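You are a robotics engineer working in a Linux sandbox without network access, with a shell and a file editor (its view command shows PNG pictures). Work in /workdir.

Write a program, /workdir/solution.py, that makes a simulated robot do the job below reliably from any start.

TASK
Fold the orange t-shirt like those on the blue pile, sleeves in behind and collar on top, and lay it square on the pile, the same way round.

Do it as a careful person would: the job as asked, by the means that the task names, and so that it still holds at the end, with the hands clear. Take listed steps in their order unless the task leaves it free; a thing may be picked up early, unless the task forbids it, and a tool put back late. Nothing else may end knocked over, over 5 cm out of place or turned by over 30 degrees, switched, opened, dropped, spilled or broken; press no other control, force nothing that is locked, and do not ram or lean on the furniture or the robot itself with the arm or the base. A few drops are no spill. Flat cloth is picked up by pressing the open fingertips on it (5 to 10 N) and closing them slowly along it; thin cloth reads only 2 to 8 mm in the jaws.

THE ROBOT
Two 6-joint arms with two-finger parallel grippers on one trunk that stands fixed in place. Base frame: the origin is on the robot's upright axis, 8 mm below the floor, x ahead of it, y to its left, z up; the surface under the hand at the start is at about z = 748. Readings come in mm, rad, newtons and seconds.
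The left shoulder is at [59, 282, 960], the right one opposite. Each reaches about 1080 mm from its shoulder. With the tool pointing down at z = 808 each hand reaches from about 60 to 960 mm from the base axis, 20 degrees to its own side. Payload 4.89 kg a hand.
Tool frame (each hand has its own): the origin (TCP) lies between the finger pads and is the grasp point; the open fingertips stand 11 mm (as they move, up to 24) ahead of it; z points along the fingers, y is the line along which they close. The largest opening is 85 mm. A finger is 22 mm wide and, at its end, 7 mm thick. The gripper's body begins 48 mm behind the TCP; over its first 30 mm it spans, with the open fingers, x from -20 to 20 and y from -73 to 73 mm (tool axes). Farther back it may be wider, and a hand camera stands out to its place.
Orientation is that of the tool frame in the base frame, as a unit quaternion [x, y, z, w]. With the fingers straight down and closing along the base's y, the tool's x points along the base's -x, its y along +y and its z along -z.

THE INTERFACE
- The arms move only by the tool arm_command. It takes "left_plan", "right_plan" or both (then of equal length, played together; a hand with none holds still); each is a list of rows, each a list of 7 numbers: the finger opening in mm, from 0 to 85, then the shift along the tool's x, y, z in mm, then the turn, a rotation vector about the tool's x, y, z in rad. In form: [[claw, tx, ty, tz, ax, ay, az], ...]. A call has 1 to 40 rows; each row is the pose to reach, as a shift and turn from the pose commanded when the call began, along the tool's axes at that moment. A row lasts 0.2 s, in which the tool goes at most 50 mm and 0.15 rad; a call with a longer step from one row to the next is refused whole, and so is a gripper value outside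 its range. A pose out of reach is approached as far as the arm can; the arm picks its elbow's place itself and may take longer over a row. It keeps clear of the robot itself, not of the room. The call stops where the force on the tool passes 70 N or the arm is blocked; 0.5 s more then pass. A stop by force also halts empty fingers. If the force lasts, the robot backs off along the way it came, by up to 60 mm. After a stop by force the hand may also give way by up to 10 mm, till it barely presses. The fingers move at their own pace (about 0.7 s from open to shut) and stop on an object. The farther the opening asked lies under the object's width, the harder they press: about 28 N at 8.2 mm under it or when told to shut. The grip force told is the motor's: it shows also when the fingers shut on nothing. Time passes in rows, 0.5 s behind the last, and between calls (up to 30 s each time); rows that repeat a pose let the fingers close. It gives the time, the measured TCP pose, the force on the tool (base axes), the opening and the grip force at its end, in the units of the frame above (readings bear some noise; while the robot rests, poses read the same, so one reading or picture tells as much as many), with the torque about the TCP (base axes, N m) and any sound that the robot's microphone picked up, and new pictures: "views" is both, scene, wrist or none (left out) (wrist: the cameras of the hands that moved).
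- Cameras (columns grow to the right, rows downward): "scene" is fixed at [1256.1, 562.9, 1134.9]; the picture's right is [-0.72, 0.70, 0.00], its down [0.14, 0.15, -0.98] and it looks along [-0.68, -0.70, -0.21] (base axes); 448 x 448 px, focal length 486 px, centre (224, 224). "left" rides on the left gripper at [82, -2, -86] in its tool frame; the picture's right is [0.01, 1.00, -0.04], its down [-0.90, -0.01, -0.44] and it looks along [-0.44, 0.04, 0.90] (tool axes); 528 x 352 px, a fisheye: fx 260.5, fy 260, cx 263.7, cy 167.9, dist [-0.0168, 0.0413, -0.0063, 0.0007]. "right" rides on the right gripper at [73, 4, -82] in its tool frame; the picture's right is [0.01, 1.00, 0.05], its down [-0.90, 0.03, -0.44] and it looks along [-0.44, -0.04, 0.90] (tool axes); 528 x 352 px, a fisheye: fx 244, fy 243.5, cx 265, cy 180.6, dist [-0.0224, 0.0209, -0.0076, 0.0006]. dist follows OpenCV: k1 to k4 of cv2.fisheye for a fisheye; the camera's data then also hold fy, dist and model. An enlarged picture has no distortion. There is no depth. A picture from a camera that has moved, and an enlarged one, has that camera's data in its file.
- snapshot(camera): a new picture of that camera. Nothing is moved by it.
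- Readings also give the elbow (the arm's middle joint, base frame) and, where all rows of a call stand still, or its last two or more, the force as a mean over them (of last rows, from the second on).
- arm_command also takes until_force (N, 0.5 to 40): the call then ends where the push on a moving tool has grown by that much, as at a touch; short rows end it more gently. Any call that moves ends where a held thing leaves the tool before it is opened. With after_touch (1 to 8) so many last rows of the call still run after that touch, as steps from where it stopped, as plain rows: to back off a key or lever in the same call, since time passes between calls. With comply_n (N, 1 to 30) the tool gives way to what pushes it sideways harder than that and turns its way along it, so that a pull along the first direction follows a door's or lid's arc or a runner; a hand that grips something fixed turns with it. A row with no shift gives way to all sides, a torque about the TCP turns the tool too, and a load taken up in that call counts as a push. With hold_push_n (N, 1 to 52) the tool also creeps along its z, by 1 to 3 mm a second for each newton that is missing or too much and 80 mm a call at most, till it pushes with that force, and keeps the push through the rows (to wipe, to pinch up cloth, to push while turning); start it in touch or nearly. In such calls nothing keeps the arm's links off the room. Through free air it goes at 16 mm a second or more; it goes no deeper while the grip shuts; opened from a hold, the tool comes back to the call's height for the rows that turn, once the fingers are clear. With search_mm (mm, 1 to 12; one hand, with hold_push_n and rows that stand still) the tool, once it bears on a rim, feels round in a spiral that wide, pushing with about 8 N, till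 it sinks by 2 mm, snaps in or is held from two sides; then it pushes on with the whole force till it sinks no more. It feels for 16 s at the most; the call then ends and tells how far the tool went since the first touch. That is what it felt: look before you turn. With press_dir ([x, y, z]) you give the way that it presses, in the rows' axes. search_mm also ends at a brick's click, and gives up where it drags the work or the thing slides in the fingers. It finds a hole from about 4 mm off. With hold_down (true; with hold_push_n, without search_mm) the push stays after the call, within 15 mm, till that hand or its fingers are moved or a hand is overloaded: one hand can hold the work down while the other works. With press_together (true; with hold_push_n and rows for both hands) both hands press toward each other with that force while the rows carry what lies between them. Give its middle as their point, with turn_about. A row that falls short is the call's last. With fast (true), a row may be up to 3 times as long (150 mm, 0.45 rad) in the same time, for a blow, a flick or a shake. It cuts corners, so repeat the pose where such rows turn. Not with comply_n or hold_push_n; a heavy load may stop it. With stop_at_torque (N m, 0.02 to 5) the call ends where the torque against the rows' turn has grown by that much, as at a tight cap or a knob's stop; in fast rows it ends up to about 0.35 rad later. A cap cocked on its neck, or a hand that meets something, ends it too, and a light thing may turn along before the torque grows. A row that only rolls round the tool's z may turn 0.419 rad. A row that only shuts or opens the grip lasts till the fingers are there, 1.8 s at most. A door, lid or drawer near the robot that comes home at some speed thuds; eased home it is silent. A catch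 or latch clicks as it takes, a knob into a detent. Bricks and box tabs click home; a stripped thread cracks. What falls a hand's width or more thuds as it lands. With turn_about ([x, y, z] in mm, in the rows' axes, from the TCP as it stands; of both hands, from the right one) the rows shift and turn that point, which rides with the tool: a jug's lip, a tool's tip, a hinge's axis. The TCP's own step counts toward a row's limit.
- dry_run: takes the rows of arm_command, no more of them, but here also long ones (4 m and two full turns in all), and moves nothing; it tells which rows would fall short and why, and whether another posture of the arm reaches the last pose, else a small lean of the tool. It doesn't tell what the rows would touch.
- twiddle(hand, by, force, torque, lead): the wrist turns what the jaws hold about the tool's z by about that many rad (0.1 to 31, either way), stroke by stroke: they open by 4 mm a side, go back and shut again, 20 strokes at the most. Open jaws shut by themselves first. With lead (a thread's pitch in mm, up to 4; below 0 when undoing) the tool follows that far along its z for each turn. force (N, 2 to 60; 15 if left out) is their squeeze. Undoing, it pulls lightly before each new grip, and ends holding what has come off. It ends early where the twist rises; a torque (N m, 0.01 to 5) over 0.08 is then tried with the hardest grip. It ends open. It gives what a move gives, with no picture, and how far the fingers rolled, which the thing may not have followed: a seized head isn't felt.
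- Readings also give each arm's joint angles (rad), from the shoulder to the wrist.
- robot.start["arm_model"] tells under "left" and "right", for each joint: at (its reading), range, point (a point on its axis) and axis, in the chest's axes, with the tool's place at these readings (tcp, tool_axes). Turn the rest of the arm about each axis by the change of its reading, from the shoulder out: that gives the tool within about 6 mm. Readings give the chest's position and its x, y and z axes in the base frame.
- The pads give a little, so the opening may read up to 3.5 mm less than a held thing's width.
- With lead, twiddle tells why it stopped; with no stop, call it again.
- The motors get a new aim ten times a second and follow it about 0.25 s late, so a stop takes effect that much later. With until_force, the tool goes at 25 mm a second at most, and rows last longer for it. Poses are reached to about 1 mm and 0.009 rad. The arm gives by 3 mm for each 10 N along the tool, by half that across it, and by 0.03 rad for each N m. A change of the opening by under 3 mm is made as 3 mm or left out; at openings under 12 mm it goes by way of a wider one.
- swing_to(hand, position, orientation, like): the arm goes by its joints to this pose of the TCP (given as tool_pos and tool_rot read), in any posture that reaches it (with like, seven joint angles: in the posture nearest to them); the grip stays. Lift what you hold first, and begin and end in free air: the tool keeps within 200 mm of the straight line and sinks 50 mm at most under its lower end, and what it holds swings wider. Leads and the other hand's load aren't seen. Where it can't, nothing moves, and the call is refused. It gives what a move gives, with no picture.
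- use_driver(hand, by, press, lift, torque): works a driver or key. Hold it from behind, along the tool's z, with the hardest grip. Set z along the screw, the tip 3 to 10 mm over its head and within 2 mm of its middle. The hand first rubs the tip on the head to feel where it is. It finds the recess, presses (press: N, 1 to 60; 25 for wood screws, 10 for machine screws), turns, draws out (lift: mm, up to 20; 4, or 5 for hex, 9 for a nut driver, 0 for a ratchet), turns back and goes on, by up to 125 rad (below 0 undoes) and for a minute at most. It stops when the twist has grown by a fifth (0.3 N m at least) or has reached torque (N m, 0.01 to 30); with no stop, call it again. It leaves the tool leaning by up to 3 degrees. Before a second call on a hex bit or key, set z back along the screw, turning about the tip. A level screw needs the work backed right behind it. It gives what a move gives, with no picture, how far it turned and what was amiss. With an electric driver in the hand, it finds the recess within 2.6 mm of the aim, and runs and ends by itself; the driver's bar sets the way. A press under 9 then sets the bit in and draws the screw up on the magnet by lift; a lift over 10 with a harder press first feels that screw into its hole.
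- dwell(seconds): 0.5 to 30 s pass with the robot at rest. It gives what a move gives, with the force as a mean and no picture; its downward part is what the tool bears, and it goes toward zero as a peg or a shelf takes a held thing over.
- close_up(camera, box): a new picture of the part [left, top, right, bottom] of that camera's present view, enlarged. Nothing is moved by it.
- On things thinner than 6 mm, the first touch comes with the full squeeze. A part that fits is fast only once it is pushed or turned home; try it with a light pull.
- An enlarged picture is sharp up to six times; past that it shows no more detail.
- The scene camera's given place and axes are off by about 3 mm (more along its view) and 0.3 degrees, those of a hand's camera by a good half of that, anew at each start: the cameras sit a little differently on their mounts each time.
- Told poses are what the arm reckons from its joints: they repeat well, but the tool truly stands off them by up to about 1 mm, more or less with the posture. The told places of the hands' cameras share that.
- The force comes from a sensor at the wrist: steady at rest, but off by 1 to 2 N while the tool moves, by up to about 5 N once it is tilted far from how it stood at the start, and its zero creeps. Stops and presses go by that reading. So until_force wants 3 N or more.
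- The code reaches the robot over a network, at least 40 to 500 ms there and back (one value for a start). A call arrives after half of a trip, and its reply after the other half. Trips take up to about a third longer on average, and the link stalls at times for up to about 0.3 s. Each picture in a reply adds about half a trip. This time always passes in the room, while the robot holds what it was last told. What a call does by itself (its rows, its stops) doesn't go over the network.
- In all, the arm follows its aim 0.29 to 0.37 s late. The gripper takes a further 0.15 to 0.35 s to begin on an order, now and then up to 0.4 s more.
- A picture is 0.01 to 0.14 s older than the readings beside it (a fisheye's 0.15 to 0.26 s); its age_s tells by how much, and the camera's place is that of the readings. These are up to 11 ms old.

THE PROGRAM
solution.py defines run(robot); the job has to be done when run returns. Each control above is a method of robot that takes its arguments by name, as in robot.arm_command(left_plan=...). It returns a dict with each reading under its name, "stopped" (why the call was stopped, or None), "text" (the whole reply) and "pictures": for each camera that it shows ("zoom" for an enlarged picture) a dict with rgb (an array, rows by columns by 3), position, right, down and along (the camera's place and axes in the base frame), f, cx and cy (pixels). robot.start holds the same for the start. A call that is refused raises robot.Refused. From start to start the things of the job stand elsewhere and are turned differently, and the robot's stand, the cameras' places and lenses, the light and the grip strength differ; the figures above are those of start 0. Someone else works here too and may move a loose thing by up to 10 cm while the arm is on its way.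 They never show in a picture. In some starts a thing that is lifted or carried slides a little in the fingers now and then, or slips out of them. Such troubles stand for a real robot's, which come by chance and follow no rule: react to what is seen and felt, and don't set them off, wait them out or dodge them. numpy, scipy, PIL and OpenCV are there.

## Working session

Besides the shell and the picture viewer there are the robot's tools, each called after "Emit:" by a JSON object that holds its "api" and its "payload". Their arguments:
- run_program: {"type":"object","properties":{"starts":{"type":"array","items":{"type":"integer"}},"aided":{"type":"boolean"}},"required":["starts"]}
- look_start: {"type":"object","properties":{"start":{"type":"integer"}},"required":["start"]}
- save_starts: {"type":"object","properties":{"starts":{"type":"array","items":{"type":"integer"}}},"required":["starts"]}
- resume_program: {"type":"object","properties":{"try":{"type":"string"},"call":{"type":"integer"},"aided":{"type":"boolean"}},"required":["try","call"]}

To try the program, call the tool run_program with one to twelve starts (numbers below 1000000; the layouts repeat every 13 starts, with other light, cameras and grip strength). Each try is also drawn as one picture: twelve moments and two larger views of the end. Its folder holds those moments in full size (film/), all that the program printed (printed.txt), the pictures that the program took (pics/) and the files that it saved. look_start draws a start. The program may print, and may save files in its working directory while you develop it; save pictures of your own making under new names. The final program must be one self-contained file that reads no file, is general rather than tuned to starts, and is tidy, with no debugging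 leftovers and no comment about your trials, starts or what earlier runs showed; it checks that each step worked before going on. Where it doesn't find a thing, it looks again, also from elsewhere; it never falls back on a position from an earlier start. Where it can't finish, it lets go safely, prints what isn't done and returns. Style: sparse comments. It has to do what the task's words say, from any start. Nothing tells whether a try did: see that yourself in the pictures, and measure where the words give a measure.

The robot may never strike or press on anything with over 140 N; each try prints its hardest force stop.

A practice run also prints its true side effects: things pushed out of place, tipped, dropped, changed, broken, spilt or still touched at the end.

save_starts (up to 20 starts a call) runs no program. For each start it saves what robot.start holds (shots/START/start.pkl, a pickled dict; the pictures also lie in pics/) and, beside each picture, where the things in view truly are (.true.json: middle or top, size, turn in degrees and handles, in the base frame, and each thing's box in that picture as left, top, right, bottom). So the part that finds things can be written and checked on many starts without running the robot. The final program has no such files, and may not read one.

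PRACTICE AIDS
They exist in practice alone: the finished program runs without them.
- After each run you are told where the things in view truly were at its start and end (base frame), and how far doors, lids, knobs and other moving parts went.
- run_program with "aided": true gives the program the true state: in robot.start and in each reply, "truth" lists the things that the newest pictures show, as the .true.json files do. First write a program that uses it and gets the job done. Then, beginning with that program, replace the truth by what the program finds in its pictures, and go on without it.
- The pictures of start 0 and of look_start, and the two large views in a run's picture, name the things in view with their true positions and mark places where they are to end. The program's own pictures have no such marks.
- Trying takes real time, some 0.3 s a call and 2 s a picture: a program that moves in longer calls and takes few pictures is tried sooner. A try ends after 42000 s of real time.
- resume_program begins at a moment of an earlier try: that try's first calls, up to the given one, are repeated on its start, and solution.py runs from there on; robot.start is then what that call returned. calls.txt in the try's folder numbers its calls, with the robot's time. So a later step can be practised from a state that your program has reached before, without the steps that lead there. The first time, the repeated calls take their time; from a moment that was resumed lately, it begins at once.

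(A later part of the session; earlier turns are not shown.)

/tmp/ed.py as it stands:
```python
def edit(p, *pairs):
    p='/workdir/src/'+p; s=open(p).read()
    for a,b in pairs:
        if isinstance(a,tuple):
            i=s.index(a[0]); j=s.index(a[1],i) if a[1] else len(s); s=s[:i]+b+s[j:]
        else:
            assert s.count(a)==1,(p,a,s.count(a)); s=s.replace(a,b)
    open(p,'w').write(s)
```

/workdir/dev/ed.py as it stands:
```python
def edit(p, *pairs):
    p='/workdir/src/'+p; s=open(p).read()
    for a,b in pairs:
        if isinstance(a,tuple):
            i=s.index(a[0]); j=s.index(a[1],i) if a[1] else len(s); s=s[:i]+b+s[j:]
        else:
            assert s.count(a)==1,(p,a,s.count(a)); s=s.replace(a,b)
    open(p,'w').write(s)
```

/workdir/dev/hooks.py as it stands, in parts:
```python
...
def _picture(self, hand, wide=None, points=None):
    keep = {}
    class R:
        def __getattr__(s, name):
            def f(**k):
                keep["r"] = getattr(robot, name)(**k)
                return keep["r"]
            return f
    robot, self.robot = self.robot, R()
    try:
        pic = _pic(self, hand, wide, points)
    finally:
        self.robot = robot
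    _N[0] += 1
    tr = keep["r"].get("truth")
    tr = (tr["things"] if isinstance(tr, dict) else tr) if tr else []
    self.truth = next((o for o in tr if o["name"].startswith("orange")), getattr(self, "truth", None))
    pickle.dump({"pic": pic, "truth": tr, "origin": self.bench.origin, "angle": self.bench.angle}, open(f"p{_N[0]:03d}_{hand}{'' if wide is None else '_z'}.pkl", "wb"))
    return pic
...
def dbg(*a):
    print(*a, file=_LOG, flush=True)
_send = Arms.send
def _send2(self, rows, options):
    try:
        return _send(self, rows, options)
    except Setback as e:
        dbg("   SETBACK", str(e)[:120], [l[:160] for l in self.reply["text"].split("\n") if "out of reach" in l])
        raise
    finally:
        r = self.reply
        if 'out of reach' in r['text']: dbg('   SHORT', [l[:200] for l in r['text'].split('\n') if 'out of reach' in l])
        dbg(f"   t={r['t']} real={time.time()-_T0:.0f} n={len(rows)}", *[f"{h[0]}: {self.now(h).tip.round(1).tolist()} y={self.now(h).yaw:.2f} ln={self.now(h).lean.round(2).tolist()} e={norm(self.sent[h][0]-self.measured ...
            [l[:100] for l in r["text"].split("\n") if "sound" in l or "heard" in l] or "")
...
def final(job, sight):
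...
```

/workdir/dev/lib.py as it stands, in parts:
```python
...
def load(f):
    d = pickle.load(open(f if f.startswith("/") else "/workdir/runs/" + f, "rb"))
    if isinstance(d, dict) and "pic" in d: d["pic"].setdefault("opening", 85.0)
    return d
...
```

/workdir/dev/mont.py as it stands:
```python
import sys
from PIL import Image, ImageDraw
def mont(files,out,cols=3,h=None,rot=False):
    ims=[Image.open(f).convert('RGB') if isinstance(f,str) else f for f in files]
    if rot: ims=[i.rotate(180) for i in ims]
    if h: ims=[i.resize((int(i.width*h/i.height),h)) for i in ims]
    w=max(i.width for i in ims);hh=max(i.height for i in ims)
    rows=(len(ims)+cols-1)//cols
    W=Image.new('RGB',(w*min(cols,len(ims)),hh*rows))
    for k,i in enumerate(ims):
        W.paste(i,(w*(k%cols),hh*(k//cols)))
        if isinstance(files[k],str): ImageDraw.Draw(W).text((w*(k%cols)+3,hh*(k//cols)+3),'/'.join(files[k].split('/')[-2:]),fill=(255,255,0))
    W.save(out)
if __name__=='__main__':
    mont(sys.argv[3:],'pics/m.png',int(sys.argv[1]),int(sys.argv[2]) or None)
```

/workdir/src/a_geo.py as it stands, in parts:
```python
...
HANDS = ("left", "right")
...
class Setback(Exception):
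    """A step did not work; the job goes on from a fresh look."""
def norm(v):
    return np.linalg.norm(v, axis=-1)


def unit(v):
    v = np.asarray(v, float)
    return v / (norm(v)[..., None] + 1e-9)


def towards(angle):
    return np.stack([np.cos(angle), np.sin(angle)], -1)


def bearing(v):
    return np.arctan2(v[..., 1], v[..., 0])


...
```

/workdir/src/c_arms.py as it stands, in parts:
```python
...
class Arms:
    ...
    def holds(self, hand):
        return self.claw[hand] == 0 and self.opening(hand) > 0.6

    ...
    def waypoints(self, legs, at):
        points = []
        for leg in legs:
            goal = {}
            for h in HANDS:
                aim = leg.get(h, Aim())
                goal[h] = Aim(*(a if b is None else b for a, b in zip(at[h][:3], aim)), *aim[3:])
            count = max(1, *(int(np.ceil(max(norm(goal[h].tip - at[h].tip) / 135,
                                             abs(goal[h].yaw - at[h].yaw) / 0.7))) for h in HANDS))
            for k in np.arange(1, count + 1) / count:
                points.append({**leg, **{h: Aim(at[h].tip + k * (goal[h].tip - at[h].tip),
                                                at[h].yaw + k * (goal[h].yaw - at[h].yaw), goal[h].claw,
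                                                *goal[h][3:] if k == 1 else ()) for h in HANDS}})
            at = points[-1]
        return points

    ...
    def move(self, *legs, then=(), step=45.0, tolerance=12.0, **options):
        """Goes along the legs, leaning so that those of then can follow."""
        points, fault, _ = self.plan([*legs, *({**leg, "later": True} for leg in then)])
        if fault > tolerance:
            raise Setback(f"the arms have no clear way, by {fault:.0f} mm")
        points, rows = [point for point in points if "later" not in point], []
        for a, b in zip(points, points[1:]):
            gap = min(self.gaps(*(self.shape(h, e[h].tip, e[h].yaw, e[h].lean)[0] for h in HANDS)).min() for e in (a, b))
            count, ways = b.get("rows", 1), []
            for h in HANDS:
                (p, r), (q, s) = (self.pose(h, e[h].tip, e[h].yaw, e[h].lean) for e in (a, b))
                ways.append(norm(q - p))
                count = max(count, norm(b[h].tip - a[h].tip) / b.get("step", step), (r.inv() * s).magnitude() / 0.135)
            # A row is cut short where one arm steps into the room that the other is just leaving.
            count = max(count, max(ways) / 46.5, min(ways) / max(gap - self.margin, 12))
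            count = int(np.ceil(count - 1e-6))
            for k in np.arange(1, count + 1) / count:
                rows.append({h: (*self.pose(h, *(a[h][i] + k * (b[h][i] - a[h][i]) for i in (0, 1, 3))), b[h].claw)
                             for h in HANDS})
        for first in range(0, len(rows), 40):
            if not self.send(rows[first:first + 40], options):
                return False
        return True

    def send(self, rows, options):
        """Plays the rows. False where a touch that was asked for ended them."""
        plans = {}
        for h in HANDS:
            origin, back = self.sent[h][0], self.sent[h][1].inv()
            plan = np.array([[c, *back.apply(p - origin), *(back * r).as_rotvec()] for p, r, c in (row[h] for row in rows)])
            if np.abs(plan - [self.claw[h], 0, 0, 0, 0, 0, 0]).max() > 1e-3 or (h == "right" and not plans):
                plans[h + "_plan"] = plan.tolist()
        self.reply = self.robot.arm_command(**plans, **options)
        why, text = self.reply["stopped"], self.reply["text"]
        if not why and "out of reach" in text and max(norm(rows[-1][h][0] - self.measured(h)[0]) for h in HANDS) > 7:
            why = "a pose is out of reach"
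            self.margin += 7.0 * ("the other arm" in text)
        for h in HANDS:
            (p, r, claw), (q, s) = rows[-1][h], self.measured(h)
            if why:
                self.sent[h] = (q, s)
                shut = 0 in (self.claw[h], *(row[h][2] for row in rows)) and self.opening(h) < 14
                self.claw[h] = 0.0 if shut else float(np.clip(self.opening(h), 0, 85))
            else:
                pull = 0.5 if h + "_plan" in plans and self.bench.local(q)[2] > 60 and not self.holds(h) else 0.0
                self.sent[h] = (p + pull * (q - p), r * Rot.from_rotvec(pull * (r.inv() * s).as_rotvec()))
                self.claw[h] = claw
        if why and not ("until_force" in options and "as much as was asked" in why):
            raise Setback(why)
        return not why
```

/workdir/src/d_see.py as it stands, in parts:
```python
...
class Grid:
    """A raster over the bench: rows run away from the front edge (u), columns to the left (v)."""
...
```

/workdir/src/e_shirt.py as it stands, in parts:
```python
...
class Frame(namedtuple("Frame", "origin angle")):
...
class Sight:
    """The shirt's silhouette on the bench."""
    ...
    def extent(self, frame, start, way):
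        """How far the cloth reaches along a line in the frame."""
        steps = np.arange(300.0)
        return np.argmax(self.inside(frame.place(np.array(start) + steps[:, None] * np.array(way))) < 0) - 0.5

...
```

```bash
cd /workdir && cat dev/halves.py | head -40; cat > dev/ends.py <<'E'
import pickle,glob,sys,numpy as np
for pat in sys.argv[1].split(','):
  for r in sorted(glob.glob('/workdir/runs/'+pat)):
    fs=sorted(glob.glob(r+'/p*.pkl'))
    if not fs or not glob.glob(r+'/final.png'): continue
    d=pickle.load(open(fs[-1],'rb'))
    o=[t for t in d['truth'] if t['name'].startswith('orange')]
    if not o: continue
    o=o[0]; b=max((t for t in d['truth'] if 'blue' in t['name']),key=lambda t:t['centre'][2])
    a=np.radians(b['yaw']+90); R=np.array([[np.cos(a),np.sin(a)],[-np.sin(a),np.cos(a)]])
    f=lambda p:(np.array(p)[...,:2]-b['centre'][:2])@R.T
    n=f(o['neck']); h=f(o['own_corners'][:2]); c=f(o['corners'])
    print(r[-12:],'size',b['size'][:2],'neck',n.round(),'z',o['neck'][2]-b['foot_top_z'][1],'hem',h.round().astype(int).tolist(),'over',round(n[0]+13-h[:,0].mean()),'ctr',f(o['centre']).round(),'corners',c.round().astype(int).tolist(),'top',o['top_z']-b['foot_top_z'][1], o['lies_open'])
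E
python3 dev/ends.py '035_*,036_*'
```

```text
exec(open('/workdir/dev/lib.py').read())
import re,os
pat=re.compile(r"l: (\[.*?\]) y=(\S+) ln=(\[.*?\]).*o=(\S+) r: (\[.*?\]) y=(\S+) ln=(\[.*?\]).*o=(\S+)")
ims=[]
for d in sorted(glob.glob('/workdir/runs/'+sys.argv[1])):
    run=d.split('/')[-1]; L=open(d+'/log.txt').read().split('\n')
    ks=[i for i,l in enumerate(L) if l.startswith('MARK half')]
    if not ks: continue
    k=ks[-1]; b,arms=setup(run); half=b.pile.size[1]/2-2
    n0=int([l for l in L[:k] if l.startswith('LOOK')][-1].split()[1]); nx=[l for l in L[k:] if l.startswith('LOOK')]
    if not nx: continue
    n1=int(nx[0].split()[1])
    s0,L0=relook(f'{d}/look{n0:03d}.pkl',8.0); s1,L1=relook(f'{d}/look{n1:03d}.pkl',12.0)
    fr=s0.spine(half,[1,-1]); hem=s0.hem(fr)
    M=[[eval(x) for x in pat.search(l).groups()] for l in L[k+1:k+12] if pat.search(l)]
    rel=next(m for m in M[3:] if m[3]>15)
    e=s0.edges(fr,[-75,-150,-240,-320,-400])
    tr=(fr.own(L1['truth'][:2,:2])-fr.own(L0['truth'][:2,:2])).mean(0).round() if L0['truth'] is not None else ''
    P=lambda m:fr.own(np.array([m[0][:2],m[4][:2]]))
    print(run[9:],f'h{half:.0f} L',e[1].astype(int),'R',e[-1].astype(int),'hem',hem.round(),'grip',P(M[0]).round().tolist(),'rel',P(rel).round().tolist(),'hem moved',tr,[l[11:] for l in L[k:] if l.startswith('MARK drift')],'ln',M[0][2],M[0][6],rel[2],rel[6])
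    g=Grid(s0.middle-240,s0.middle+240,1.0); im=np.stack([s0.grid.sample(s0.views[1][0][...,c],g.points) for c in range(3)],-1)
    ims.append(draw(im,g,[(fr.place(P(M[0])),(255,0,0),5)],run[4:],300))
    g=Grid(s1.middle-160,s1.middle+160,1.0); im=np.stack([s1.grid.sample(s1.views[1][0][...,c],g.points) for c in range(3)],-1)
    ims.append(draw(im,g,[(fr.place(P(rel)),(255,0,0),4)],'',300))
W=Image.new('RGB',(1800,300*((len(ims)+5)//6)))
for k,i in enumerate(ims): W.paste(i,(300*(k%6),300*(k//6)))
W.save('/workdir/pics/m.png')
035_start104 size [189.0, 229.0] neck [81. 12.] z 2.0 hem [[69, 42], [67, -33]] over 26 ctr [-22.   6.] corners [[71, 107], [-124, 81], [-85, -98], [94, -64]] top 41.0 0.26
035_start105 size [189.0, 229.0] neck [103.  -9.] z 5.0 hem [[61, 27], [59, -38]] over 56 ctr [-16. -12.] corners [[89, 75], [-117, 71], [-110, -92], [106, -90]] top 35.0 0.27
035_start106 size [189.0, 229.0] neck [96. -6.] z 2.0 hem [[78, 1], [68, -41]] over 36 ctr [-15.   0.] corners [[-100, 90], [-113, -78], [80, -86], [104, 65]] top 35.0 0.25
035_start107 size [189.0, 229.0] neck [104.  13.] z 4.0 hem [[68, 18], [67, -46]] over 49 ctr [-13.  -3.] corners [[88, 87], [-119, 77], [-104, -96], [97, -81]] top 35.0 0.28
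035_start108 size [189.0, 229.0] neck [103.  -6.] z 6.0 hem [[59, 1], [72, -26]] over 51 ctr [-12.   4.] corners [[79, 95], [-118, 79], [-96, -91], [98, -89]] top 38.0 0.26
035_start109 size [189.0, 229.0] neck [81. -3.] z 1.0 hem [[71, 28], [62, -34]] over 27 ctr [-15.   1.] corners [[88, 89], [-113, 85], [-94, -96], [84, -76]] top 36.0 0.26
035_start111 size [189.0, 229.0] neck [74. -5.] z 2.0 hem [[70, 46], [59, -32]] over 22 ctr [-21.  -5.] corners [[59, 106], [-124, 72], [-105, -89], [95, -72]] top 36.0 0.26
035_start113 size [189.0, 229.0] neck [111.  -7.] z 2.0 hem [[80, 9], [69, -30]] over 50 ctr [-6.  0.] corners [[101, 77], [-105, 77], [-106, -86], [120, -55]] top 36.0 0.26
035_start114 size [189.0, 229.0] neck [87. -6.] z 2.0 hem [[68, 52], [52, -59]] over 40 ctr [-17.  -3.] corners [[70, 107], [-113, 88], [-102, -100], [91, -96]] top 40.0 0.28
035_start116 size [189.0, 229.0] neck [94.  8.] z 2.0 hem [[68, 44], [71, -25]] over 38 ctr [-15.  -6.] corners [[73, 99], [-123, 74], [-98, -111], [93, -92]] top 36.0 0.28
036_start117 size [189.0, 229.0] neck [96. -6.] z 2.0 hem [[68, 13], [76, -43]] over 37 ctr [-16.   5.] corners [[66, 105], [-116, 82], [-94, -91], [104, -69]] top 35.0 0.27
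036_start119 size [189.0, 229.0] neck [89. 12.] z 2.0 hem [[73, 46], [67, 16]] over 32 ctr [-14.  20.] corners [[85, 106], [-104, 93], [-98, -69], [72, -72]] top 45.0 0.26
036_start121 size [189.0, 229.0] neck [104. -10.] z 5.0 hem [[75, 22], [82, -41]] over 39 ctr [-10.   0.] corners [[84, 89], [-106, 86], [-98, -97], [102, -80]] top 36.0 0.27
036_start122 size [189.0, 229.0] neck [107. -12.] z 1.0 hem [[83, 26], [75, -42]] over 41 ctr [-5. -2.] corners [[109, 72], [-94, 88], [-96, -87], [93, -92]] top 36.0 0.26
036_start123 size [189.0, 229.0] neck [107.   9.] z 2.0 hem [[94, 42], [69, -37]] over 38 ctr [-9. -0.] corners [[95, 97], [-99, 94], [-104, -90], [75, -105]] top 41.0 0.27
036_start124 size [189.0, 229.0] neck [94. -4.] z 2.0 hem [[77, 15], [55, -59]] over 41 ctr [-16.  -4.] corners [[79, 90], [-108, 90], [-107, -92], [87, -96]] top 37.0 0.28
036_start126 size [189.0, 229.0] neck [77.  6.] z 2.0 hem [[65, 14], [47, -20]] over 34 ctr [-21.   5.] corners [[83, 90], [-111, 83], [-108, -84], [80, -84]] top 39.0 0.25
036_start127 size [189.0, 229.0] neck [95. -4.] z 2.0 hem [[74, 79], [75, -19]] over 33 ctr [-11.   2.] corners [[73, 99], [-104, 81], [-98, -81], [77, -79]] top 34.0 0.25
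036_start128 size [189.0, 229.0] neck [ 87. -14.] z 1.0 hem [[66, -1], [77, -33]] over 28 ctr [-13.   1.] corners [[81, 93], [-111, 83], [-97, -97], [90, -93]] top 37.0 0.27
036_start129 size [189.0, 229.0] neck [90.  3.] z 5.0 hem [[78, 66], [90, -69]] over 19 ctr [-15.  -3.] corners [[70, 105], [-114, 88], [-96, -106], [90, -86]] top 37.0 0.28
```

```bash
cd /workdir && cp -r src src_036 && cat dev/lib.py && cat dev/stacks.py && cat dev/creases.py && cat dev/ideal.py && cat dev/policy.py
```

```text
import glob, pickle, sys
exec("".join(open(f).read() for f in sorted(glob.glob("/workdir/src/*.py"))))
class Dummy:
    def __init__(s):
        s.start = {"left_tool_pos": [653, 282, 1068], "right_tool_pos": [653, -282, 1068], "left_tool_rot": [0, 1, 0, 0], "right_tool_rot": [0, 1, 0, 0], "left_opening": 85, "right_opening": 85}
def load(f):
    d = pickle.load(open(f if f.startswith("/") else "/workdir/runs/" + f, "rb"))
    if isinstance(d, dict) and "pic" in d: d["pic"].setdefault("opening", 85.0)
    return d
def put(arms, aims):
    for h, a in aims.items():
        arms.sent[h] = arms.pose(h, np.array(a[0], float), a[1], np.array(a[3], float))
PILES = {0:(751,-605,779,-101),1:(591,-539,766,-130),2:(956,-51,774,-57),3:(846,-297,776,-77),4:(742,-498,777,-95),5:(679,-598,772,-103),6:(714,-375,773,-98),7:(834,-314,780,-82),8:(866,-331,764,-78),9:(900,49,766,-58),10:(763,-537,780,-100),11:(739,-555,761,-92),12:(745,-614,767,-99)}
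sys.path.insert(0, '/workdir/dev')
from mont import mont
from PIL import Image
def draw(rgb, grid, items, label="", px=400):
    im = np.clip(rgb, 0, 255).astype(np.uint8)[::-1, ::-1].copy()
    H, W = im.shape[:2]
    def P(p):
        q = (np.asarray(p)[:2] - grid.low) / grid.cell
        return int(W - 1 - q[1]), int(H - 1 - q[0])
    for pts, col, r, *txt in items:
        for k, p in enumerate(np.atleast_2d(pts)):
            if len(p) < 2: continue
            cv2.circle(im, P(p), r, col, -1)
            if txt: cv2.putText(im, txt[0][k], (P(p)[0] + 5, P(p)[1]), 0, 0.7, col, 2)
    s = px / max(H, W)
    im = cv2.resize(im, None, fx=s, fy=s, interpolation=cv2.INTER_AREA)
    for k, l in enumerate(label.split("\n")):
        cv2.putText(im, l, (3, 13 + 14 * k), 0, 0.45, (0, 0, 0), 3); cv2.putText(im, l, (3, 13 + 14 * k), 0, 0.45, (255, 255, 0), 1)
    return Image.fromarray(im)
def setup(run):
    d = load(run + "/bench.pkl"); b = Bench()
    b.origin, b.angle, b.end, b.clutter, b.pile = d["origin"], d["angle"], d["pile"][0][1] - 243, d["clutter"], Oblong(*d["pile"])
    b.map_obstacles(); arms = Arms(Dummy(), b); put(arms, d["posts"])
    return b, arms
def explain(arms, legs):
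    pts, fault, cost = arms.plan(legs); print("fault", round(fault, 1), "cost", round(cost, 1))
    for p in pts:
        r = [arms.postures(h, p[h])[1:] for h in HANDS]
        o = max(0, -5 - arms.gaps(*[x[0].reshape(-1, 3).astype(np.float32) for x in r])[0, 0])
        if o + r[0][1] + r[1][1] > 1: print("  ", *[f"{h[0]} {p[h].tip.round()} y={p[h].yaw:.1f} {p[h].lean.round(2)} f={x[1][0]:.0f}" for h, x in zip(HANDS, r)], "ov", round(o))
BASES = {0:(-691,487,-524,-336),1:(-843,-9,-289,-641),2:(-319,479,-744,-245),3:(-437,466,-587,-360),4:(-573,465,-489,-370),5:(-664,445,-448,-367),6:(-567,316,-450,-516),7:(-485,435,-577,-400),8:(-455,503,-605,-323),9:(-331,359,-749,-370),10:(-679,418,-512,-405),11:(-538,545,-479,-293),12:(-644,523,-502,-305)}
class Mock(Dummy):
    def arm_command(s, **k):
        r = dict(s.arms.reply, stopped=None, text=""); s.rows = getattr(s, "rows", 0) + 3 + max(len(k.get(h + "_plan", [])) for h in HANDS)
        for h in HANDS:
            p, q = s.arms.sent[h]
            if h + "_plan" in k:
                row = k[h + "_plan"][-1]; p, q = p + q.apply(row[1:4]), q * Rot.from_rotvec(row[4:]); r[h + "_opening"] = max(row[0], 3)
            r[h + "_tool_pos"], r[h + "_tool_rot"], r[h + "_ft_force"] = p, q.as_quat(), [0, 0, 0]
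        return r
def mock(n):
    fs = [f for f in sorted(glob.glob("/workdir/runs/*/bench.pkl")) if int(f.split("start")[1].split("/")[0]) % 13 == n]
    if fs: b, _ = setup(fs[-1].split("/")[-2])
    else:
        l, r = np.array(BASES[n], float).reshape(2, 2); b = Bench(); b.angle = np.pi / 2 - bearing(l - r)
        b.origin = xyz(BASE["left"][:2] - turned(l, b.angle), 748.0); b.pile = Oblong(np.array([195., -380]), 0.0, np.array([221., 183]), 40.0); b.end = -623.
        b.clutter = (norm(b.grid.points - [90, 370]) < 28) | (norm(b.grid.points - [210, 340]) < 28) | (norm(b.grid.points - [210, 520]) < 90); b.map_obstacles()
    robot = Mock(); arms = robot.arms = Arms(robot, b); eyes = Eyes(robot, arms, b)
    eyes.posts = {h: eyes.post(h, np.array([40.0, 150 * SIDE[h], 530.0]), 560) for h in HANDS}; put(arms, eyes.posts)
    return b, arms, eyes
def synth(loop):
    g = Grid((-10, -450), (610, 450), 1.0); return Sight(g, filled(g, loop) & (g.points[..., 0] > 6))
def sight(run, n=-1):
    L = load(sorted(glob.glob(f"/workdir/runs/{run}/look*.pkl"))[n])
    return Sight(Grid(L["low"], L["low"] + np.array(L["mask"].shape) - 0.5, 1.0), L["mask"])
def rescan(run, upto=None):
    b, arms = setup(run); eyes = Eyes(None, arms, b); arms.move = lambda *a, **k: True
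    for f in sorted(glob.glob(f"/workdir/runs/{run}/look*.pkl"))[:upto]:
        n = load(f)["n"]; ps = {h: load(glob.glob(f"/workdir/runs/{run}/p{n - 3 + k:03d}_*")[0])["pic"] for k, h in enumerate(HANDS)}
        eyes.picture = lambda h: ps[h]; eyes.scan()
    return b, ps
def mapim(b, ps, label, px=600):
    im = np.mean([b.from_above(p, b.grid, 0.0)[0] * (0.5 + 0.5 * b.from_above(p, b.grid, 0.0)[1][..., None]) for p in ps.values()], 0)
    im[b.clutter & ~ndimage.binary_erosion(b.clutter, iterations=2)] = (255, 0, 0)
    return draw(im, b.grid, [], label, px)
def relook(f, z=5.0):
    L = load(f); d = f.rsplit("/", 1)[0]; g = Grid(L["low"], L["low"] + np.array(L["mask"].shape) - 0.5, 1.0)
    ds = [load(glob.glob(f"{d}/p{L['n'] - k:03d}_*")[0]) for k in (1, 0)]
    b = Bench(); b.origin, b.angle = ds[0]["origin"], ds[0]["angle"]
    return Eyes.silhouette(g, [b.from_above(x["pic"], g, z) for x in ds]), L
def looks(pat): return sorted(glob.glob(f"/workdir/runs/{pat}.pkl"))
exec(open('/workdir/dev/lib.py').read())
import re,os
pat=re.compile(r"l: (\[.*?\]) y=(\S+) ln=(\[.*?\]).*o=(\S+) r: (\[.*?\]) y=(\S+) ln=(\[.*?\]).*o=(\S+)")
ims=[]
for d in sorted(glob.glob('/workdir/runs/'+sys.argv[1])):
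    if not os.path.exists(d+'/final.png'): continue
    run=d.split('/')[-1]; b,arms=setup(run); L=open(d+'/log.txt').read().split('\n')
    k=max(i for i,l in enumerate(L) if l.startswith('PEEK packet'))
    M=[[eval(x) for x in pat.search(l).groups()] for l in L[k+1:k+7] if pat.search(l)]
    i=0 if M[0][0][2]<20 else 4
    s,LL=relook(sorted(glob.glob(d+'/look*.pkl'))[-1],12.0); pk=s.oblong(b.pile.angle)
    print(run[4:],HANDS[i//4],'pk',pk.size.round(),f'{np.degrees(pk.angle-b.pile.angle):.0f}deg','off',b.pile.own(pk.middle).round(),'grip',pk.own(np.array(M[0][i][:2])).round(),'cm',pk.own(s.middle).round(),'ln',M[0][i+2],M[2][i+2],M[3][i+2],'o',M[1][i+3],[l[6:] for l in L if l.startswith('FINAL')][-1])
    g=Grid(pk.middle-160,pk.middle+160,1.0); im=np.stack([s.grid.sample(s.views[1][0][...,c],g.points) for c in range(3)],-1)
    ims+=[draw(im,g,[(np.array(M[0][i][:2]),(255,0,0),4),(pk.place(pk.size/2*[(1,1),(1,-1),(-1,1),(-1,-1)]),(0,255,0),3)],run[4:],300),Image.open(d+'/final.png').resize((300,300))]
W=Image.new('RGB',(1800,300*((len(ims)+5)//6)))
for k,i in enumerate(ims): W.paste(i,(300*(k%6),300*(k//6)))
W.save('/workdir/pics/m.png')
exec(open('/workdir/dev/lib.py').read())
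import re,os
pat=re.compile(r"l: (\[.*?\]) y=(\S+) ln=(\[.*?\]).*F=(\[.*?\]) o=(\S+) r: (\[.*?\]) y=(\S+) ln=(\[.*?\]).*F=(\[.*?\]) o=(\S+)")
def S(d,l):
    L=load(f"{d}/look{int(l.split()[1]):03d}.pkl"); return Sight(Grid(L["low"], L["low"] + np.array(L["mask"].shape) - 0.5, 1.0), L["mask"]),L['truth'][:,:2]
R=[]
for d in sorted(glob.glob('/workdir/runs/'+sys.argv[1])):
    run=d.split('/')[-1]; L=open(d+'/log.txt').read().split('\n')
    for k in [i for i,l in enumerate(L) if l.startswith('MARK side')]:
        e=next((i for i in range(k,len(L)) if L[i].startswith('LOOK')),None)
        if e is None or any('SETBACK' in l for l in L[k:e]): continue
        M=[[eval(x) for x in pat.search(l).groups()] for l in L[k+1:e] if pat.search(l)]
        i=0 if M[0][0][0]<M[0][5][0] else 5
        r=next((j for j in range(2,len(M)) if M[j][4]>15 and M[j][9]>15),None)
        if r is None: continue
        (s0,T0),(s1,T1)=S(d,[l for l in L[:k] if l.startswith('LOOK')][-1]),S(d,L[e]); err=[]
        for j in (i,5-i):
            p,q=np.array(M[0][j][:2]),np.array(M[r][j][:2]); w=unit(q-p); f=Frame((p+q)/2,bearing(-w))
            err.append(np.median([s1.extent(f,(-40,c),(1,0)) for c in ((-30,0,30) if j==i else (0,))])-40)
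            if j==i: span=norm(p-q); ww=w
        if span<100: continue
        n=norm(T0[2:4]-M[0][i][:2]).argmin(); ln=np.array(M[0][i+2]); lr=np.array(M[r][i+2])
        R.append((run[9:],err[0]+(T1[4]-T0[4])@ww,err[0],span,(np.array(M[0][i][:2])-T0[2+n])@ww,ln@ww,lr@ww,M[r-1][i+4],M[r][i][2],err[1],M[r-1][9-i]))
print('run err_neck err span tip0 dip end o z | hemerr o')
for r in sorted(R,key=lambda r:r[1]): print(r[0],*[f'{x:.0f}' for x in r[1:5]],*[f'{x:.1f}' for x in r[5:8]],f'{r[8]:.0f} | {r[9]:.0f} {r[10]}')
A=np.array([r[1:] for r in R]); X=np.c_[np.ones(len(A)),A[:,2]-260,A[:,4],A[:,5],A[:,6]<1.75,np.minimum(A[:,6],3.5)-2.2,A[:,7]>20]
c=np.linalg.lstsq(X,A[:,0],rcond=None)[0]; print(c.round(2),A[:,0].std(),(A[:,0]-X@c).std())
import sys; sys.argv=['','none']
exec(open('/workdir/dev/policy.py').read())
# whole fold sequence on ideal silhouettes
for n in range(13):
    j=mockjob(n); j.bench.clutter=ndimage.binary_opening(j.bench.clutter,iterations=6); j.bench.map_obstacles(); st={"f":Frame(np.array([25.,j.bench.lane]),np.pi),"half":False}; out[:]=[n,j.bench.lane]; t=time.time()
    def look(*a):
        put(j.arms,j.eyes.posts); j.arms.claw=dict.fromkeys(HANDS,85.)
        lim=[s*(92 if s in j.sides else 300) for s in (-1,1)]; P=PATTERN[(PATTERN[:,1]>=lim[0])&(PATTERN[:,1]<=lim[1])]
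        if st["half"]: P=np.c_[np.minimum(-460-P[:,0],-230),P[:,1]]
        s=synth(st["f"].place(P)); s.neckline=lambda f:0; return s
    j.eyes.look=look; j.eyes.look_at_pile=lambda:None
    def slide(legs,*a):
        h=[h for h in HANDS if h in legs[1]][0]; p,q=legs[2][h],legs[-1][h]; f=st["f"]; st["f"]=Frame(q.tip[:2]+turned(f.origin-p.tip[:2],q.yaw-p.yaw),f.angle+q.yaw-p.yaw); out.append(f"{sum(h in legs[1] for h in HANDS)}h{st['f'].origin.round()}{np.degrees(wrap(st['f'].angle-np.pi)):.0f}")
    j.hands.slide=slide
    def mark(t,*a):
        if t in("side","half"): out.append(t)
    of=j.hands.fold
    def fold(legs,w,dr=None,least=0):
        of(legs,w); out.pop()
        if dr:
            st["half"]=True; d=(legs[-1]["left"].tip-legs[2]["left"].tip)[:2]; d=d-391*unit(d); st["f"]=st["f"]._replace(origin=st["f"].origin+d); out.append(round(norm(d)))
        return True
    def stack(legs):
        h=[h for h in HANDS if h in legs[1]][0]; P=j.arms.plan(legs)[0][-len(legs)+2:]; l=np.array([p[h].lean for p in P]); out.append(f"stack {l.min(0).round(1)}{l.max(0).round(1)}")
    j.hands.stack=stack
    j.hands.fold=fold; j.step=j.spread; j.inspect=lambda:None; ez=j.arms.easiest; j.arms.easiest=lambda w:(lambda r:(r is None and sys._getframe(2).f_code.co_name=="pat" and out.append("NO"),r)[1])(ez(w))
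    try:
        for k in range(10):
            j.step()
            if j.step==j.inspect: break
    except Exception as e: out.append(repr(e)+str([t.name for t in traceback.extract_tb(e.__traceback__)[1:]]))
    print(*out,round(time.time()-t))
exec(open('/workdir/dev/lib.py').read())
import time,traceback
out=[]
def mark(t,*a): out.append(t.strip())
def peek(*a): pass
Hands.touch=lambda s,h: 3.0
for name in ("swivel","slide","lay_out","fold","stack","pat"):
    def w(name,f): 
        def g(s,*a,**k): out.append(name); return f(s,*a,**k)
        return g
    setattr(Hands,name,w(name,getattr(Hands,name)))
def mockjob(n):
    b,arms,eyes=mock(n); j=Job(arms.robot); j.bench,j.arms,j.eyes,j.hands=b,arms,eyes,Hands(arms,b); j.half=89.; j.shakes=2; return j
for f in looks(sys.argv[1]):
    s,L=relook(f); j=mockjob(int(f.split("start")[1].split("/")[0])%13); j.eyes.look=lambda *a:s; j.heap_turned=L["n"]>12
    j.bench.clutter=ndimage.binary_opening(j.bench.clutter,iterations=6); j.bench.map_obstacles()
    out[:]=[f[23:-4]]; t=time.time()
    try: j.spread()
    except Exception as e: out.append(repr(e)+str([t.name for t in traceback.extract_tb(e.__traceback__)[2:]]))
    print(*out,round(time.time()-t))
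```

```bash
cd /workdir && python3 dev/stacks.py '036_*' | cut -c1-230 && echo ok
```

```text
start117 right pk [225. 180.] -1deg off [-45. 309.] grip [-11. -75.] cm [-6.  1.] ln [0.0, 0.28] [0.0, 0.0] [0.0, 0.0] o 8.1 far/left [ 5. 15.] near/right [6. 1.] size [220. 200.] turn 5 top 34
start119 right pk [225. 177.] -11deg off [  3. 410.] grip [-10. -73.] cm [-5.  0.] ln [0.34, 0.23] [0.3, -0.01] [0.3, -0.01] o 3.6 far/left [-7. 18.] near/right [-9.  2.] size [204. 206.] turn -1 top 49
start121 right pk [227. 189.] -2deg off [-17. 283.] grip [ -9. -78.] cm [-5. -2.] ln [0.01, 0.28] [0.0, 0.0] [0.0, 0.0] o 5.5 far/left [5. 9.] near/right [-1.  7.] size [217. 198.] turn 3 top 36
start122 right pk [228. 176.] -4deg off [ 31. 387.] grip [ -9. -72.] cm [-5. -1.] ln [0.01, 0.28] [0.0, 0.0] [0.0, 0.0] o 6.8 far/left [ 9. -3.] near/right [-8.  7.] size [220. 186.] turn -2 top 35
start123 right pk [222. 188.] -0deg off [ 43. 415.] grip [ -5. -73.] cm [-2.  1.] ln [-0.01, 0.28] [-0.0, -0.09] [-0.01, -0.25] o 6.0 far/left [11.  6.] near/right [ 0. 14.] size [227. 203.] turn -2 top 42
start124 right pk [233. 187.] 2deg off [ 51. 547.] grip [-10. -78.] cm [-7. -1.] ln [-0.02, 0.28] [0.0, 0.0] [0.0, 0.0] o 6.0 far/left [2. 2.] near/right [ 5. 13.] size [225. 197.] turn -1 top 37
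start126 left pk [226. 179.] -4deg off [ -9. 279.] grip [-10. -70.] cm [-6. -1.] ln [0.16, 0.27] [0.15, -0.1] [0.14, -0.25] o 4.1 far/left [-16.   7.] near/right [4. 6.] size [212. 198.] turn 3 top 39
start127 right pk [227. 173.] -0deg off [ -9. 294.] grip [-13. -70.] cm [-9. -1.] ln [-0.0, 0.28] [0.0, 0.0] [0.0, 0.0] o 4.3 far/left [2. 7.] near/right [-4.  1.] size [219. 191.] turn 0 top 35
start128 right pk [229. 187.] -3deg off [ 36. 389.] grip [-10. -78.] cm [-6. -2.] ln [0.01, 0.28] [0.0, 0.0] [0.0, 0.0] o 6.5 far/left [-5.  7.] near/right [8. 9.] size [214. 204.] turn 5 top 38
start129 right pk [222. 200.] -4deg off [-10. 501.] grip [-10. -83.] cm [-5. -1.] ln [0.02, 0.28] [0.0, 0.0] [0.0, 0.0] o 7.1 far/left [-3. 19.] near/right [ 6. 12.] size [218. 213.] turn 4 top 38
ok
```

View /workdir/pics/m.png

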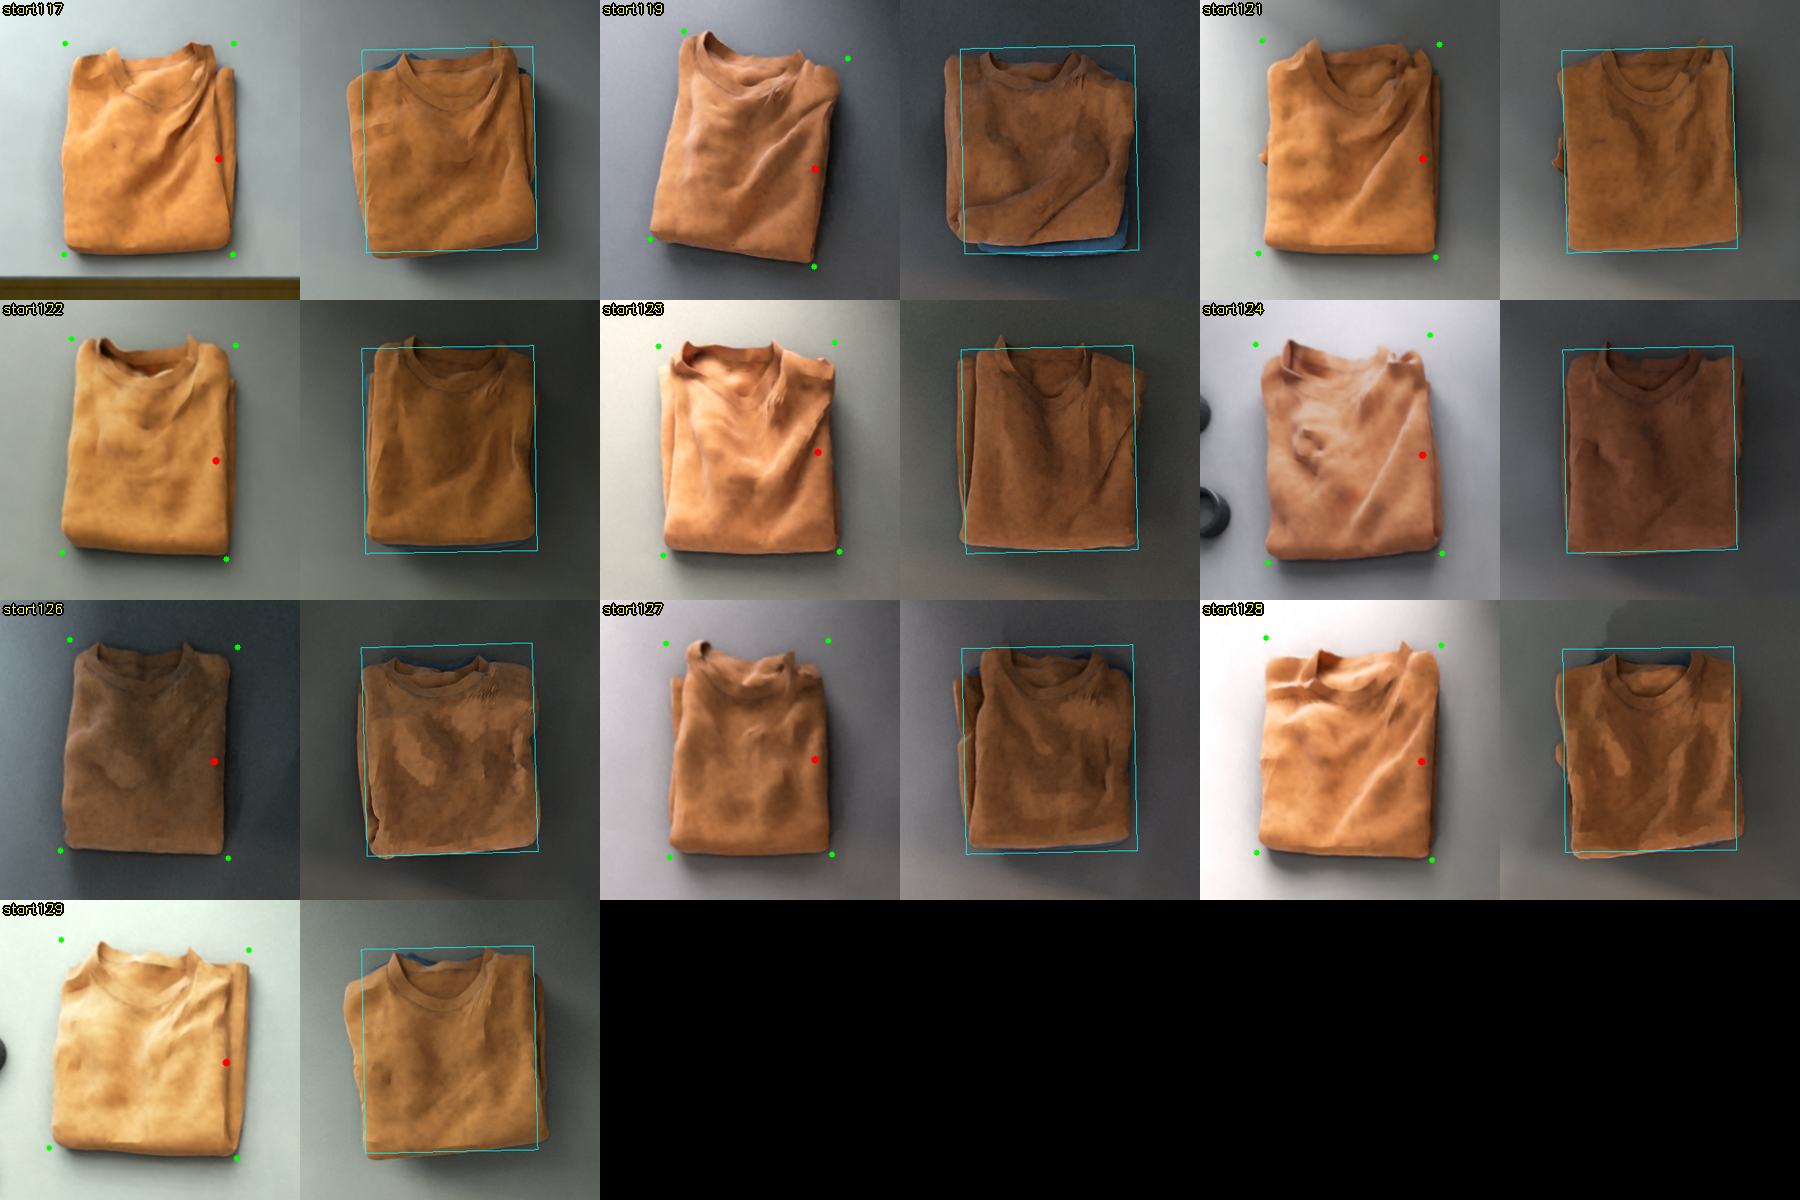

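```bash
cd /workdir
cd dev && python3 - <<'E'
from ed import edit
edit('c_arms.py',
("""*goal[h][3:] if k == 1 else ()) for h in HANDS}})""",
 """goal[h].lean if k == 1 else None, goal[h].dip) for h in HANDS}})"""),
('''        """Goes along the legs, leaning so that those of then can follow."""''',
 '''        """Goes along the legs, leaning so that those of then can follow. False if a touch or a lost grip ends it."""'''),
(("        for first in range(0, len(rows), 40):", "        plans = {}"),
'''        for _ in range(len(rows) // 40 + 5):
            holding = [h for h in HANDS if self.holds(h)]
            why = self.send(rows[:40], options)
            if not why:
                rows = rows[40:]
            elif "left the tool" in why and all(self.holds(h) for h in holding):
                rows = rows[np.argmin([sum(norm(row[h][0] - self.sent[h][0]) for h in HANDS) for row in rows[:40]]):]
            elif "left the tool" in why or ("until_force" in options and "as much as was asked" in why):
                return False
            else:
                break
            if not rows:
                return True
        raise Setback(why)

    def send(self, rows, options):
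        """Plays the rows and tells what stopped them, if anything."""
'''),
(('''        if why and not ("until_force" in options''', None), '''        return why
'''))
E
python3 - <<'E'
p='/workdir/dev/hooks.py'; s=open(p).read()
a=s.index('    try:\n        return _send'); b=s.index('    finally:\n        r = self.reply')
s=s[:a]+'''    try:
        why = _send(self, rows, options)
        if why and "as much as was asked" not in why: dbg("   SETBACK", why[:120])
        return why
'''+s[b:]
open(p,'w').write(s)
E
cd /workdir; python3 dev/creases.py '03[56]_*' | tail -50
```

```text
run err_neck err span tip0 dip end o z | hemerr o
110 -34 -28 251 3 -0.5 0.0 3.2 16 | -2 2.0
111 -22 -10 258 14 0.1 0.1 2.1 24 | -4 1.8
126 -20 -20 260 11 -0.4 -0.0 1.9 24 | -16 3.2
117 -17 -16 233 -6 -0.6 -0.0 4.4 16 | -4 1.5
113 -17 -18 253 12 -0.4 -0.0 2.4 24 | -10 3.1
123 -16 -10 247 8 0.1 -0.1 2.7 24 | -16 3.9
124 -13 -10 249 14 0.1 -0.0 2.0 16 | -4 2.0
129 -13 -8 259 10 -0.1 -0.0 2.7 24 | 2 2.3
107 -12 -8 266 12 0.0 0.0 2.5 16 | -16 2.5
105 -12 -4 268 5 0.1 0.1 2.0 16 | -6 2.0
128 -11 -6 208 -5 -0.1 -0.1 2.7 16 | -2 1.9
105 -10 -10 267 11 -0.4 -0.2 2.6 24 | 2 2.3
108 -9 -8 263 13 0.1 0.0 2.8 16 | -4 2.0
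111 -8 -6 261 7 0.0 0.0 2.8 16 | -4 2.1
129 -8 2 256 10 0.1 0.3 1.3 16 | -24 2.7
125 -7 -4 253 8 0.1 0.1 1.9 24 | 4 2.2
113 -5 -2 276 10 0.1 0.4 2.0 16 | 6 2.0
112 -5 -2 221 -7 0.1 0.0 3.2 16 | -14 2.9
125 -5 -0 255 10 0.1 0.0 1.9 16 | -2 2.2
127 -4 -4 248 -3 0.1 0.5 4.0 24 | -26 2.3
119 -4 -4 191 -27 -0.2 -0.0 3.2 24 | -2 2.9
122 -4 0 222 -8 0.1 -0.0 2.3 16 | 4 2.1
121 -3 -0 230 -3 0.1 0.0 2.9 16 | -2 2.0
123 -3 -0 255 10 0.1 0.0 2.1 16 | 2 2.1
122 -3 2 206 -17 0.1 0.0 3.6 24 | -4 2.9
106 -2 -2 261 8 0.1 0.2 2.1 16 | 4 2.1
116 -2 2 265 6 0.1 0.2 1.7 16 | -8 2.9
109 -2 0 205 -7 -0.1 -0.0 3.6 16 | -2 2.0
117 -2 -2 250 9 0.1 0.4 1.5 24 | -18 3.3
128 -1 2 249 11 0.1 0.1 1.1 24 | -16 2.7
104 -1 4 162 -38 0.1 0.2 3.6 24 | 4 2.0
104 -0 -0 206 -21 -0.2 -0.0 3.2 16 | 2 2.0
106 -0 -0 246 -3 -0.4 -0.0 3.1 24 | -12 3.6
107 0 4 260 10 0.1 0.1 2.2 24 | 2 2.2
124 0 2 254 11 0.1 0.1 1.2 24 | -4 1.6
126 0 2 250 8 0.1 0.3 1.9 16 | -0 6.8
108 1 2 260 11 0.1 0.1 2.0 24 | -24 2.4
116 1 2 262 16 -0.1 -0.0 1.9 24 | 0 2.4
127 2 2 216 -9 -0.1 -0.0 2.0 16 | 4 2.0
121 2 2 196 -17 0.1 0.1 3.3 24 | 4 2.0
114 3 2 210 -11 -0.2 -0.0 3.6 16 | 2 2.3
109 5 6 159 -32 0.1 0.0 4.8 24 | -4 2.4
119 5 6 250 11 0.1 0.1 1.3 16 | 0 2.3
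[-8.47 -0.13 15.68  0.22  3.58 -1.52  0.32] 7.877330361636442 6.105684598764773
```

```bash
cd /workdir && cat > dev/creases2.py <<'E'
exec(open('/workdir/dev/lib.py').read())
import re,os
pat=re.compile(r"l: (\[.*?\]) y=(\S+) ln=(\[.*?\]).*F=(\[.*?\]) o=(\S+) r: (\[.*?\]) y=(\S+) ln=(\[.*?\]).*F=(\[.*?\]) o=(\S+)")
def S(d,l):
    L=load(f"{d}/look{int(l.split()[1]):03d}.pkl"); return Sight(Grid(L["low"], L["low"] + np.array(L["mask"].shape) - 0.5, 1.0), L["mask"])
R=[]
for d in sorted(glob.glob('/workdir/runs/'+sys.argv[1])):
    run=d.split('/')[-1]; L=open(d+'/log.txt').read().split('\n')
    for k in [i for i,l in enumerate(L) if l.startswith('MARK side')]:
        e=next((i for i in range(k,len(L)) if L[i].startswith('LOOK')),None)
        if e is None or any('SETBACK' in l for l in L[k:e]): continue
        M=[[eval(x) for x in pat.search(l).groups()] for l in L[k+1:e] if pat.search(l)]
        i=0 if M[0][0][0]<M[0][5][0] else 5
        r=next((j for j in range(2,len(M)) if M[j][4]>15 and M[j][9]>15),None)
        if r is None: continue
        s1=S(d,L[e])
        for j in (i,5-i):
            p,q=np.array(M[0][j][:2]),np.array(M[r][j][:2]); w=unit(q-p); f=Frame((p+q)/2,bearing(-w))
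            if norm(p-q)<60: continue
            err=np.median([s1.extent(f,(-40,c),(1,0)) for c in ((-30,0,30) if j==i else (0,))])-40
            R.append((run[9:],j!=i,err,norm(p-q),abs(towards(M[0][j+1])@w),np.array(M[0][j+2])@w,np.array(M[r][j+2])@w,M[r-1][j+4],M[r][j+3][2]))
A=np.array([r[1:] for r in R],float)
for hem in (0,1):
    B=A[A[:,0]==hem]; print('hem' if hem else 'chest',len(B),B[:,1].mean().round(1),B[:,1].std().round(1))
    if hem or len(sys.argv)>2: print(' | '.join(f"{b[1]:.0f} s{b[2]:.0f} al{b[3]:.1f} p{b[4]:.1f} e{b[5]:.1f} o{b[6]} F{b[7]:.0f}" for b in B[np.argsort(B[:,1])]))
    X=np.c_[np.ones(len(B)),B[:,2]-(130 if hem else 260),B[:,3],B[:,4],B[:,5]]
    c=np.linalg.lstsq(X,B[:,1],rcond=None)[0]; print('const span along pitch endpitch',c.round(2),(B[:,1]-X@c).std().round(1))
E
python3 dev/creases2.py '03[56]_*'
```

```text
chest 45 -2.9 7.3
const span along pitch endpitch [-7.13 -0.06 13.06 38.82  2.26] 4.7
hem 45 -4.9 8.6
-26 s109 al0.7 p-0.4 e-0.2 o2.3 F1 | -24 s105 al0.7 p-0.3 e-0.2 o2.4 F0 | -24 s119 al0.7 p-0.4 e-0.3 o2.7 F0 | -18 s110 al0.7 p-0.4 e-0.3 o3.3 F-0 | -18 s114 al0.4 p0.0 e0.2 o3.0 F-0 | -16 s111 al0.0 p0.1 e0.3 o3.9 F1 | -16 s120 al0.4 p0.1 e0.0 o3.2 F0 | -16 s109 al0.4 p0.0 e0.1 o2.5 F-0 | -16 s109 al0.7 p-0.4 e-0.3 o2.7 F-0 | -14 s106 al0.4 p0.0 e0.1 o2.9 F-0 | -12 s123 al0.4 p0.1 e0.0 o3.6 F-1 | -10 s124 al0.4 p0.1 e0.0 o3.1 F-0 | -8 s107 al0.7 p-0.5 e-0.3 o2.9 F-0 | -6 s105 al0.7 p-0.4 e-0.1 o2.0 F1 | -4 s104 al0.0 p0.1 e0.1 o2.0 F-0 | -4 s114 al0.0 p0.1 e0.1 o2.1 F-0 | -4 s96 al0.7 p-0.3 e-0.1 o1.8 F0 | -4 s118 al0.4 p0.0 e0.3 o1.5 F0 | -4 s129 al0.0 p0.1 e0.1 o2.0 F0 | -4 s107 al0.7 p-0.3 e-0.1 o1.6 F1 | -4 s110 al0.0 p0.0 e-0.1 o2.9 F0 | -4 s108 al0.4 p-0.1 e-0.1 o2.4 F-0 | -2 s112 al0.0 p0.1 e0.1 o2.0 F0 | -2 s106 al0.4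 p0.1 e0.0 o2.0 F-0 | -2 s117 al0.0 p0.1 e0.0 o2.9 F0 | -2 s96 al0.4 p0.1 e0.1 o2.0 F-0 | -2 s122 al0.0 p0.1 e0.2 o2.2 F-0 | -2 s116 al0.4 p0.0 e0.1 o1.9 F-0 | -0 s116 al0.0 p0.1 e-0.0 o6.8 F-0 | 0 s116 al0.0 p0.1 e-0.0 o2.3 F0 | 0 s112 al0.0 p0.1 e0.2 o2.4 F-1 | 2 s113 al0.0 p0.1 e0.2 o2.1 F-1 | 2 s69 al0.0 p0.1 e0.3 o2.3 F0 | 2 s108 al0.0 p0.1 e0.1 o2.0 F-1 | 2 s77 al0.4 p-0.0 e0.1 o2.3 F0 | 2 s99 al0.0 p0.0 e-0.1 o2.2 F-1 | 2 s122 al0.0 p0.1 e0.2 o2.3 F1 | 4 s87 al0.0 p0.1 e-0.1 o2.2 F-0 | 4 s113 al0.0 p0.1 e0.1 o2.0 F0 | 4 s106 al0.4 p-0.1 e-0.1 o2.0 F-1 | 4 s111 al0.0 p0.1 e-0.0 o2.1 F0 | 4 s118 al0.4 p0.1 e0.0 o2.1 F0 | 4 s121 al0.0 p0.1 e-0.0 o2.0 F1 | 6 s112 al0.0 p0.1 e0.0 o2.0 F0 | 6 s78 al0.0 p0.1 e0.2 o2.7 F-0
const span along pitch endpitch [ -3.95  -0.18 -17.2    8.17  -6.68] 6.3
```

```bash
cd /workdir && diff -r src src_036 | head -70
```

```text
diff -r src/c_arms.py src_036/c_arms.py
89c89
<                                                 goal[h].lean if k == 1 else None, goal[h].dip) for h in HANDS}})
---
>                                                 *goal[h][3:] if k == 1 else ()) for h in HANDS}})
150c150
<         """Goes along the legs, leaning so that those of then can follow. False if a touch or a lost grip ends it."""
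---
>         """Goes along the legs, leaning so that those of then can follow."""
168,175c168,169
<         for _ in range(len(rows) // 40 + 5):
<             holding = [h for h in HANDS if self.holds(h)]
<             why = self.send(rows[:40], options)
<             if not why:
<                 rows = rows[40:]
<             elif "left the tool" in why and all(self.holds(h) for h in holding):
<                 rows = rows[np.argmin([sum(norm(row[h][0] - self.sent[h][0]) for h in HANDS) for row in rows[:40]]):]
<             elif "left the tool" in why or ("until_force" in options and "as much as was asked" in why):
---
>         for first in range(0, len(rows), 40):
>             if not self.send(rows[first:first + 40], options):
177,181c171
<             else:
<                 break
<             if not rows:
<                 return True
<         raise Setback(why)
---
>         return True
184c174
<         """Plays the rows and tells what stopped them, if anything."""
---
>         """Plays the rows. False where a touch that was asked for ended them."""
206c196,198
<         return why
---
>         if why and not ("until_force" in options and "as much as was asked" in why):
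>             raise Setback(why)
>         return not why
```

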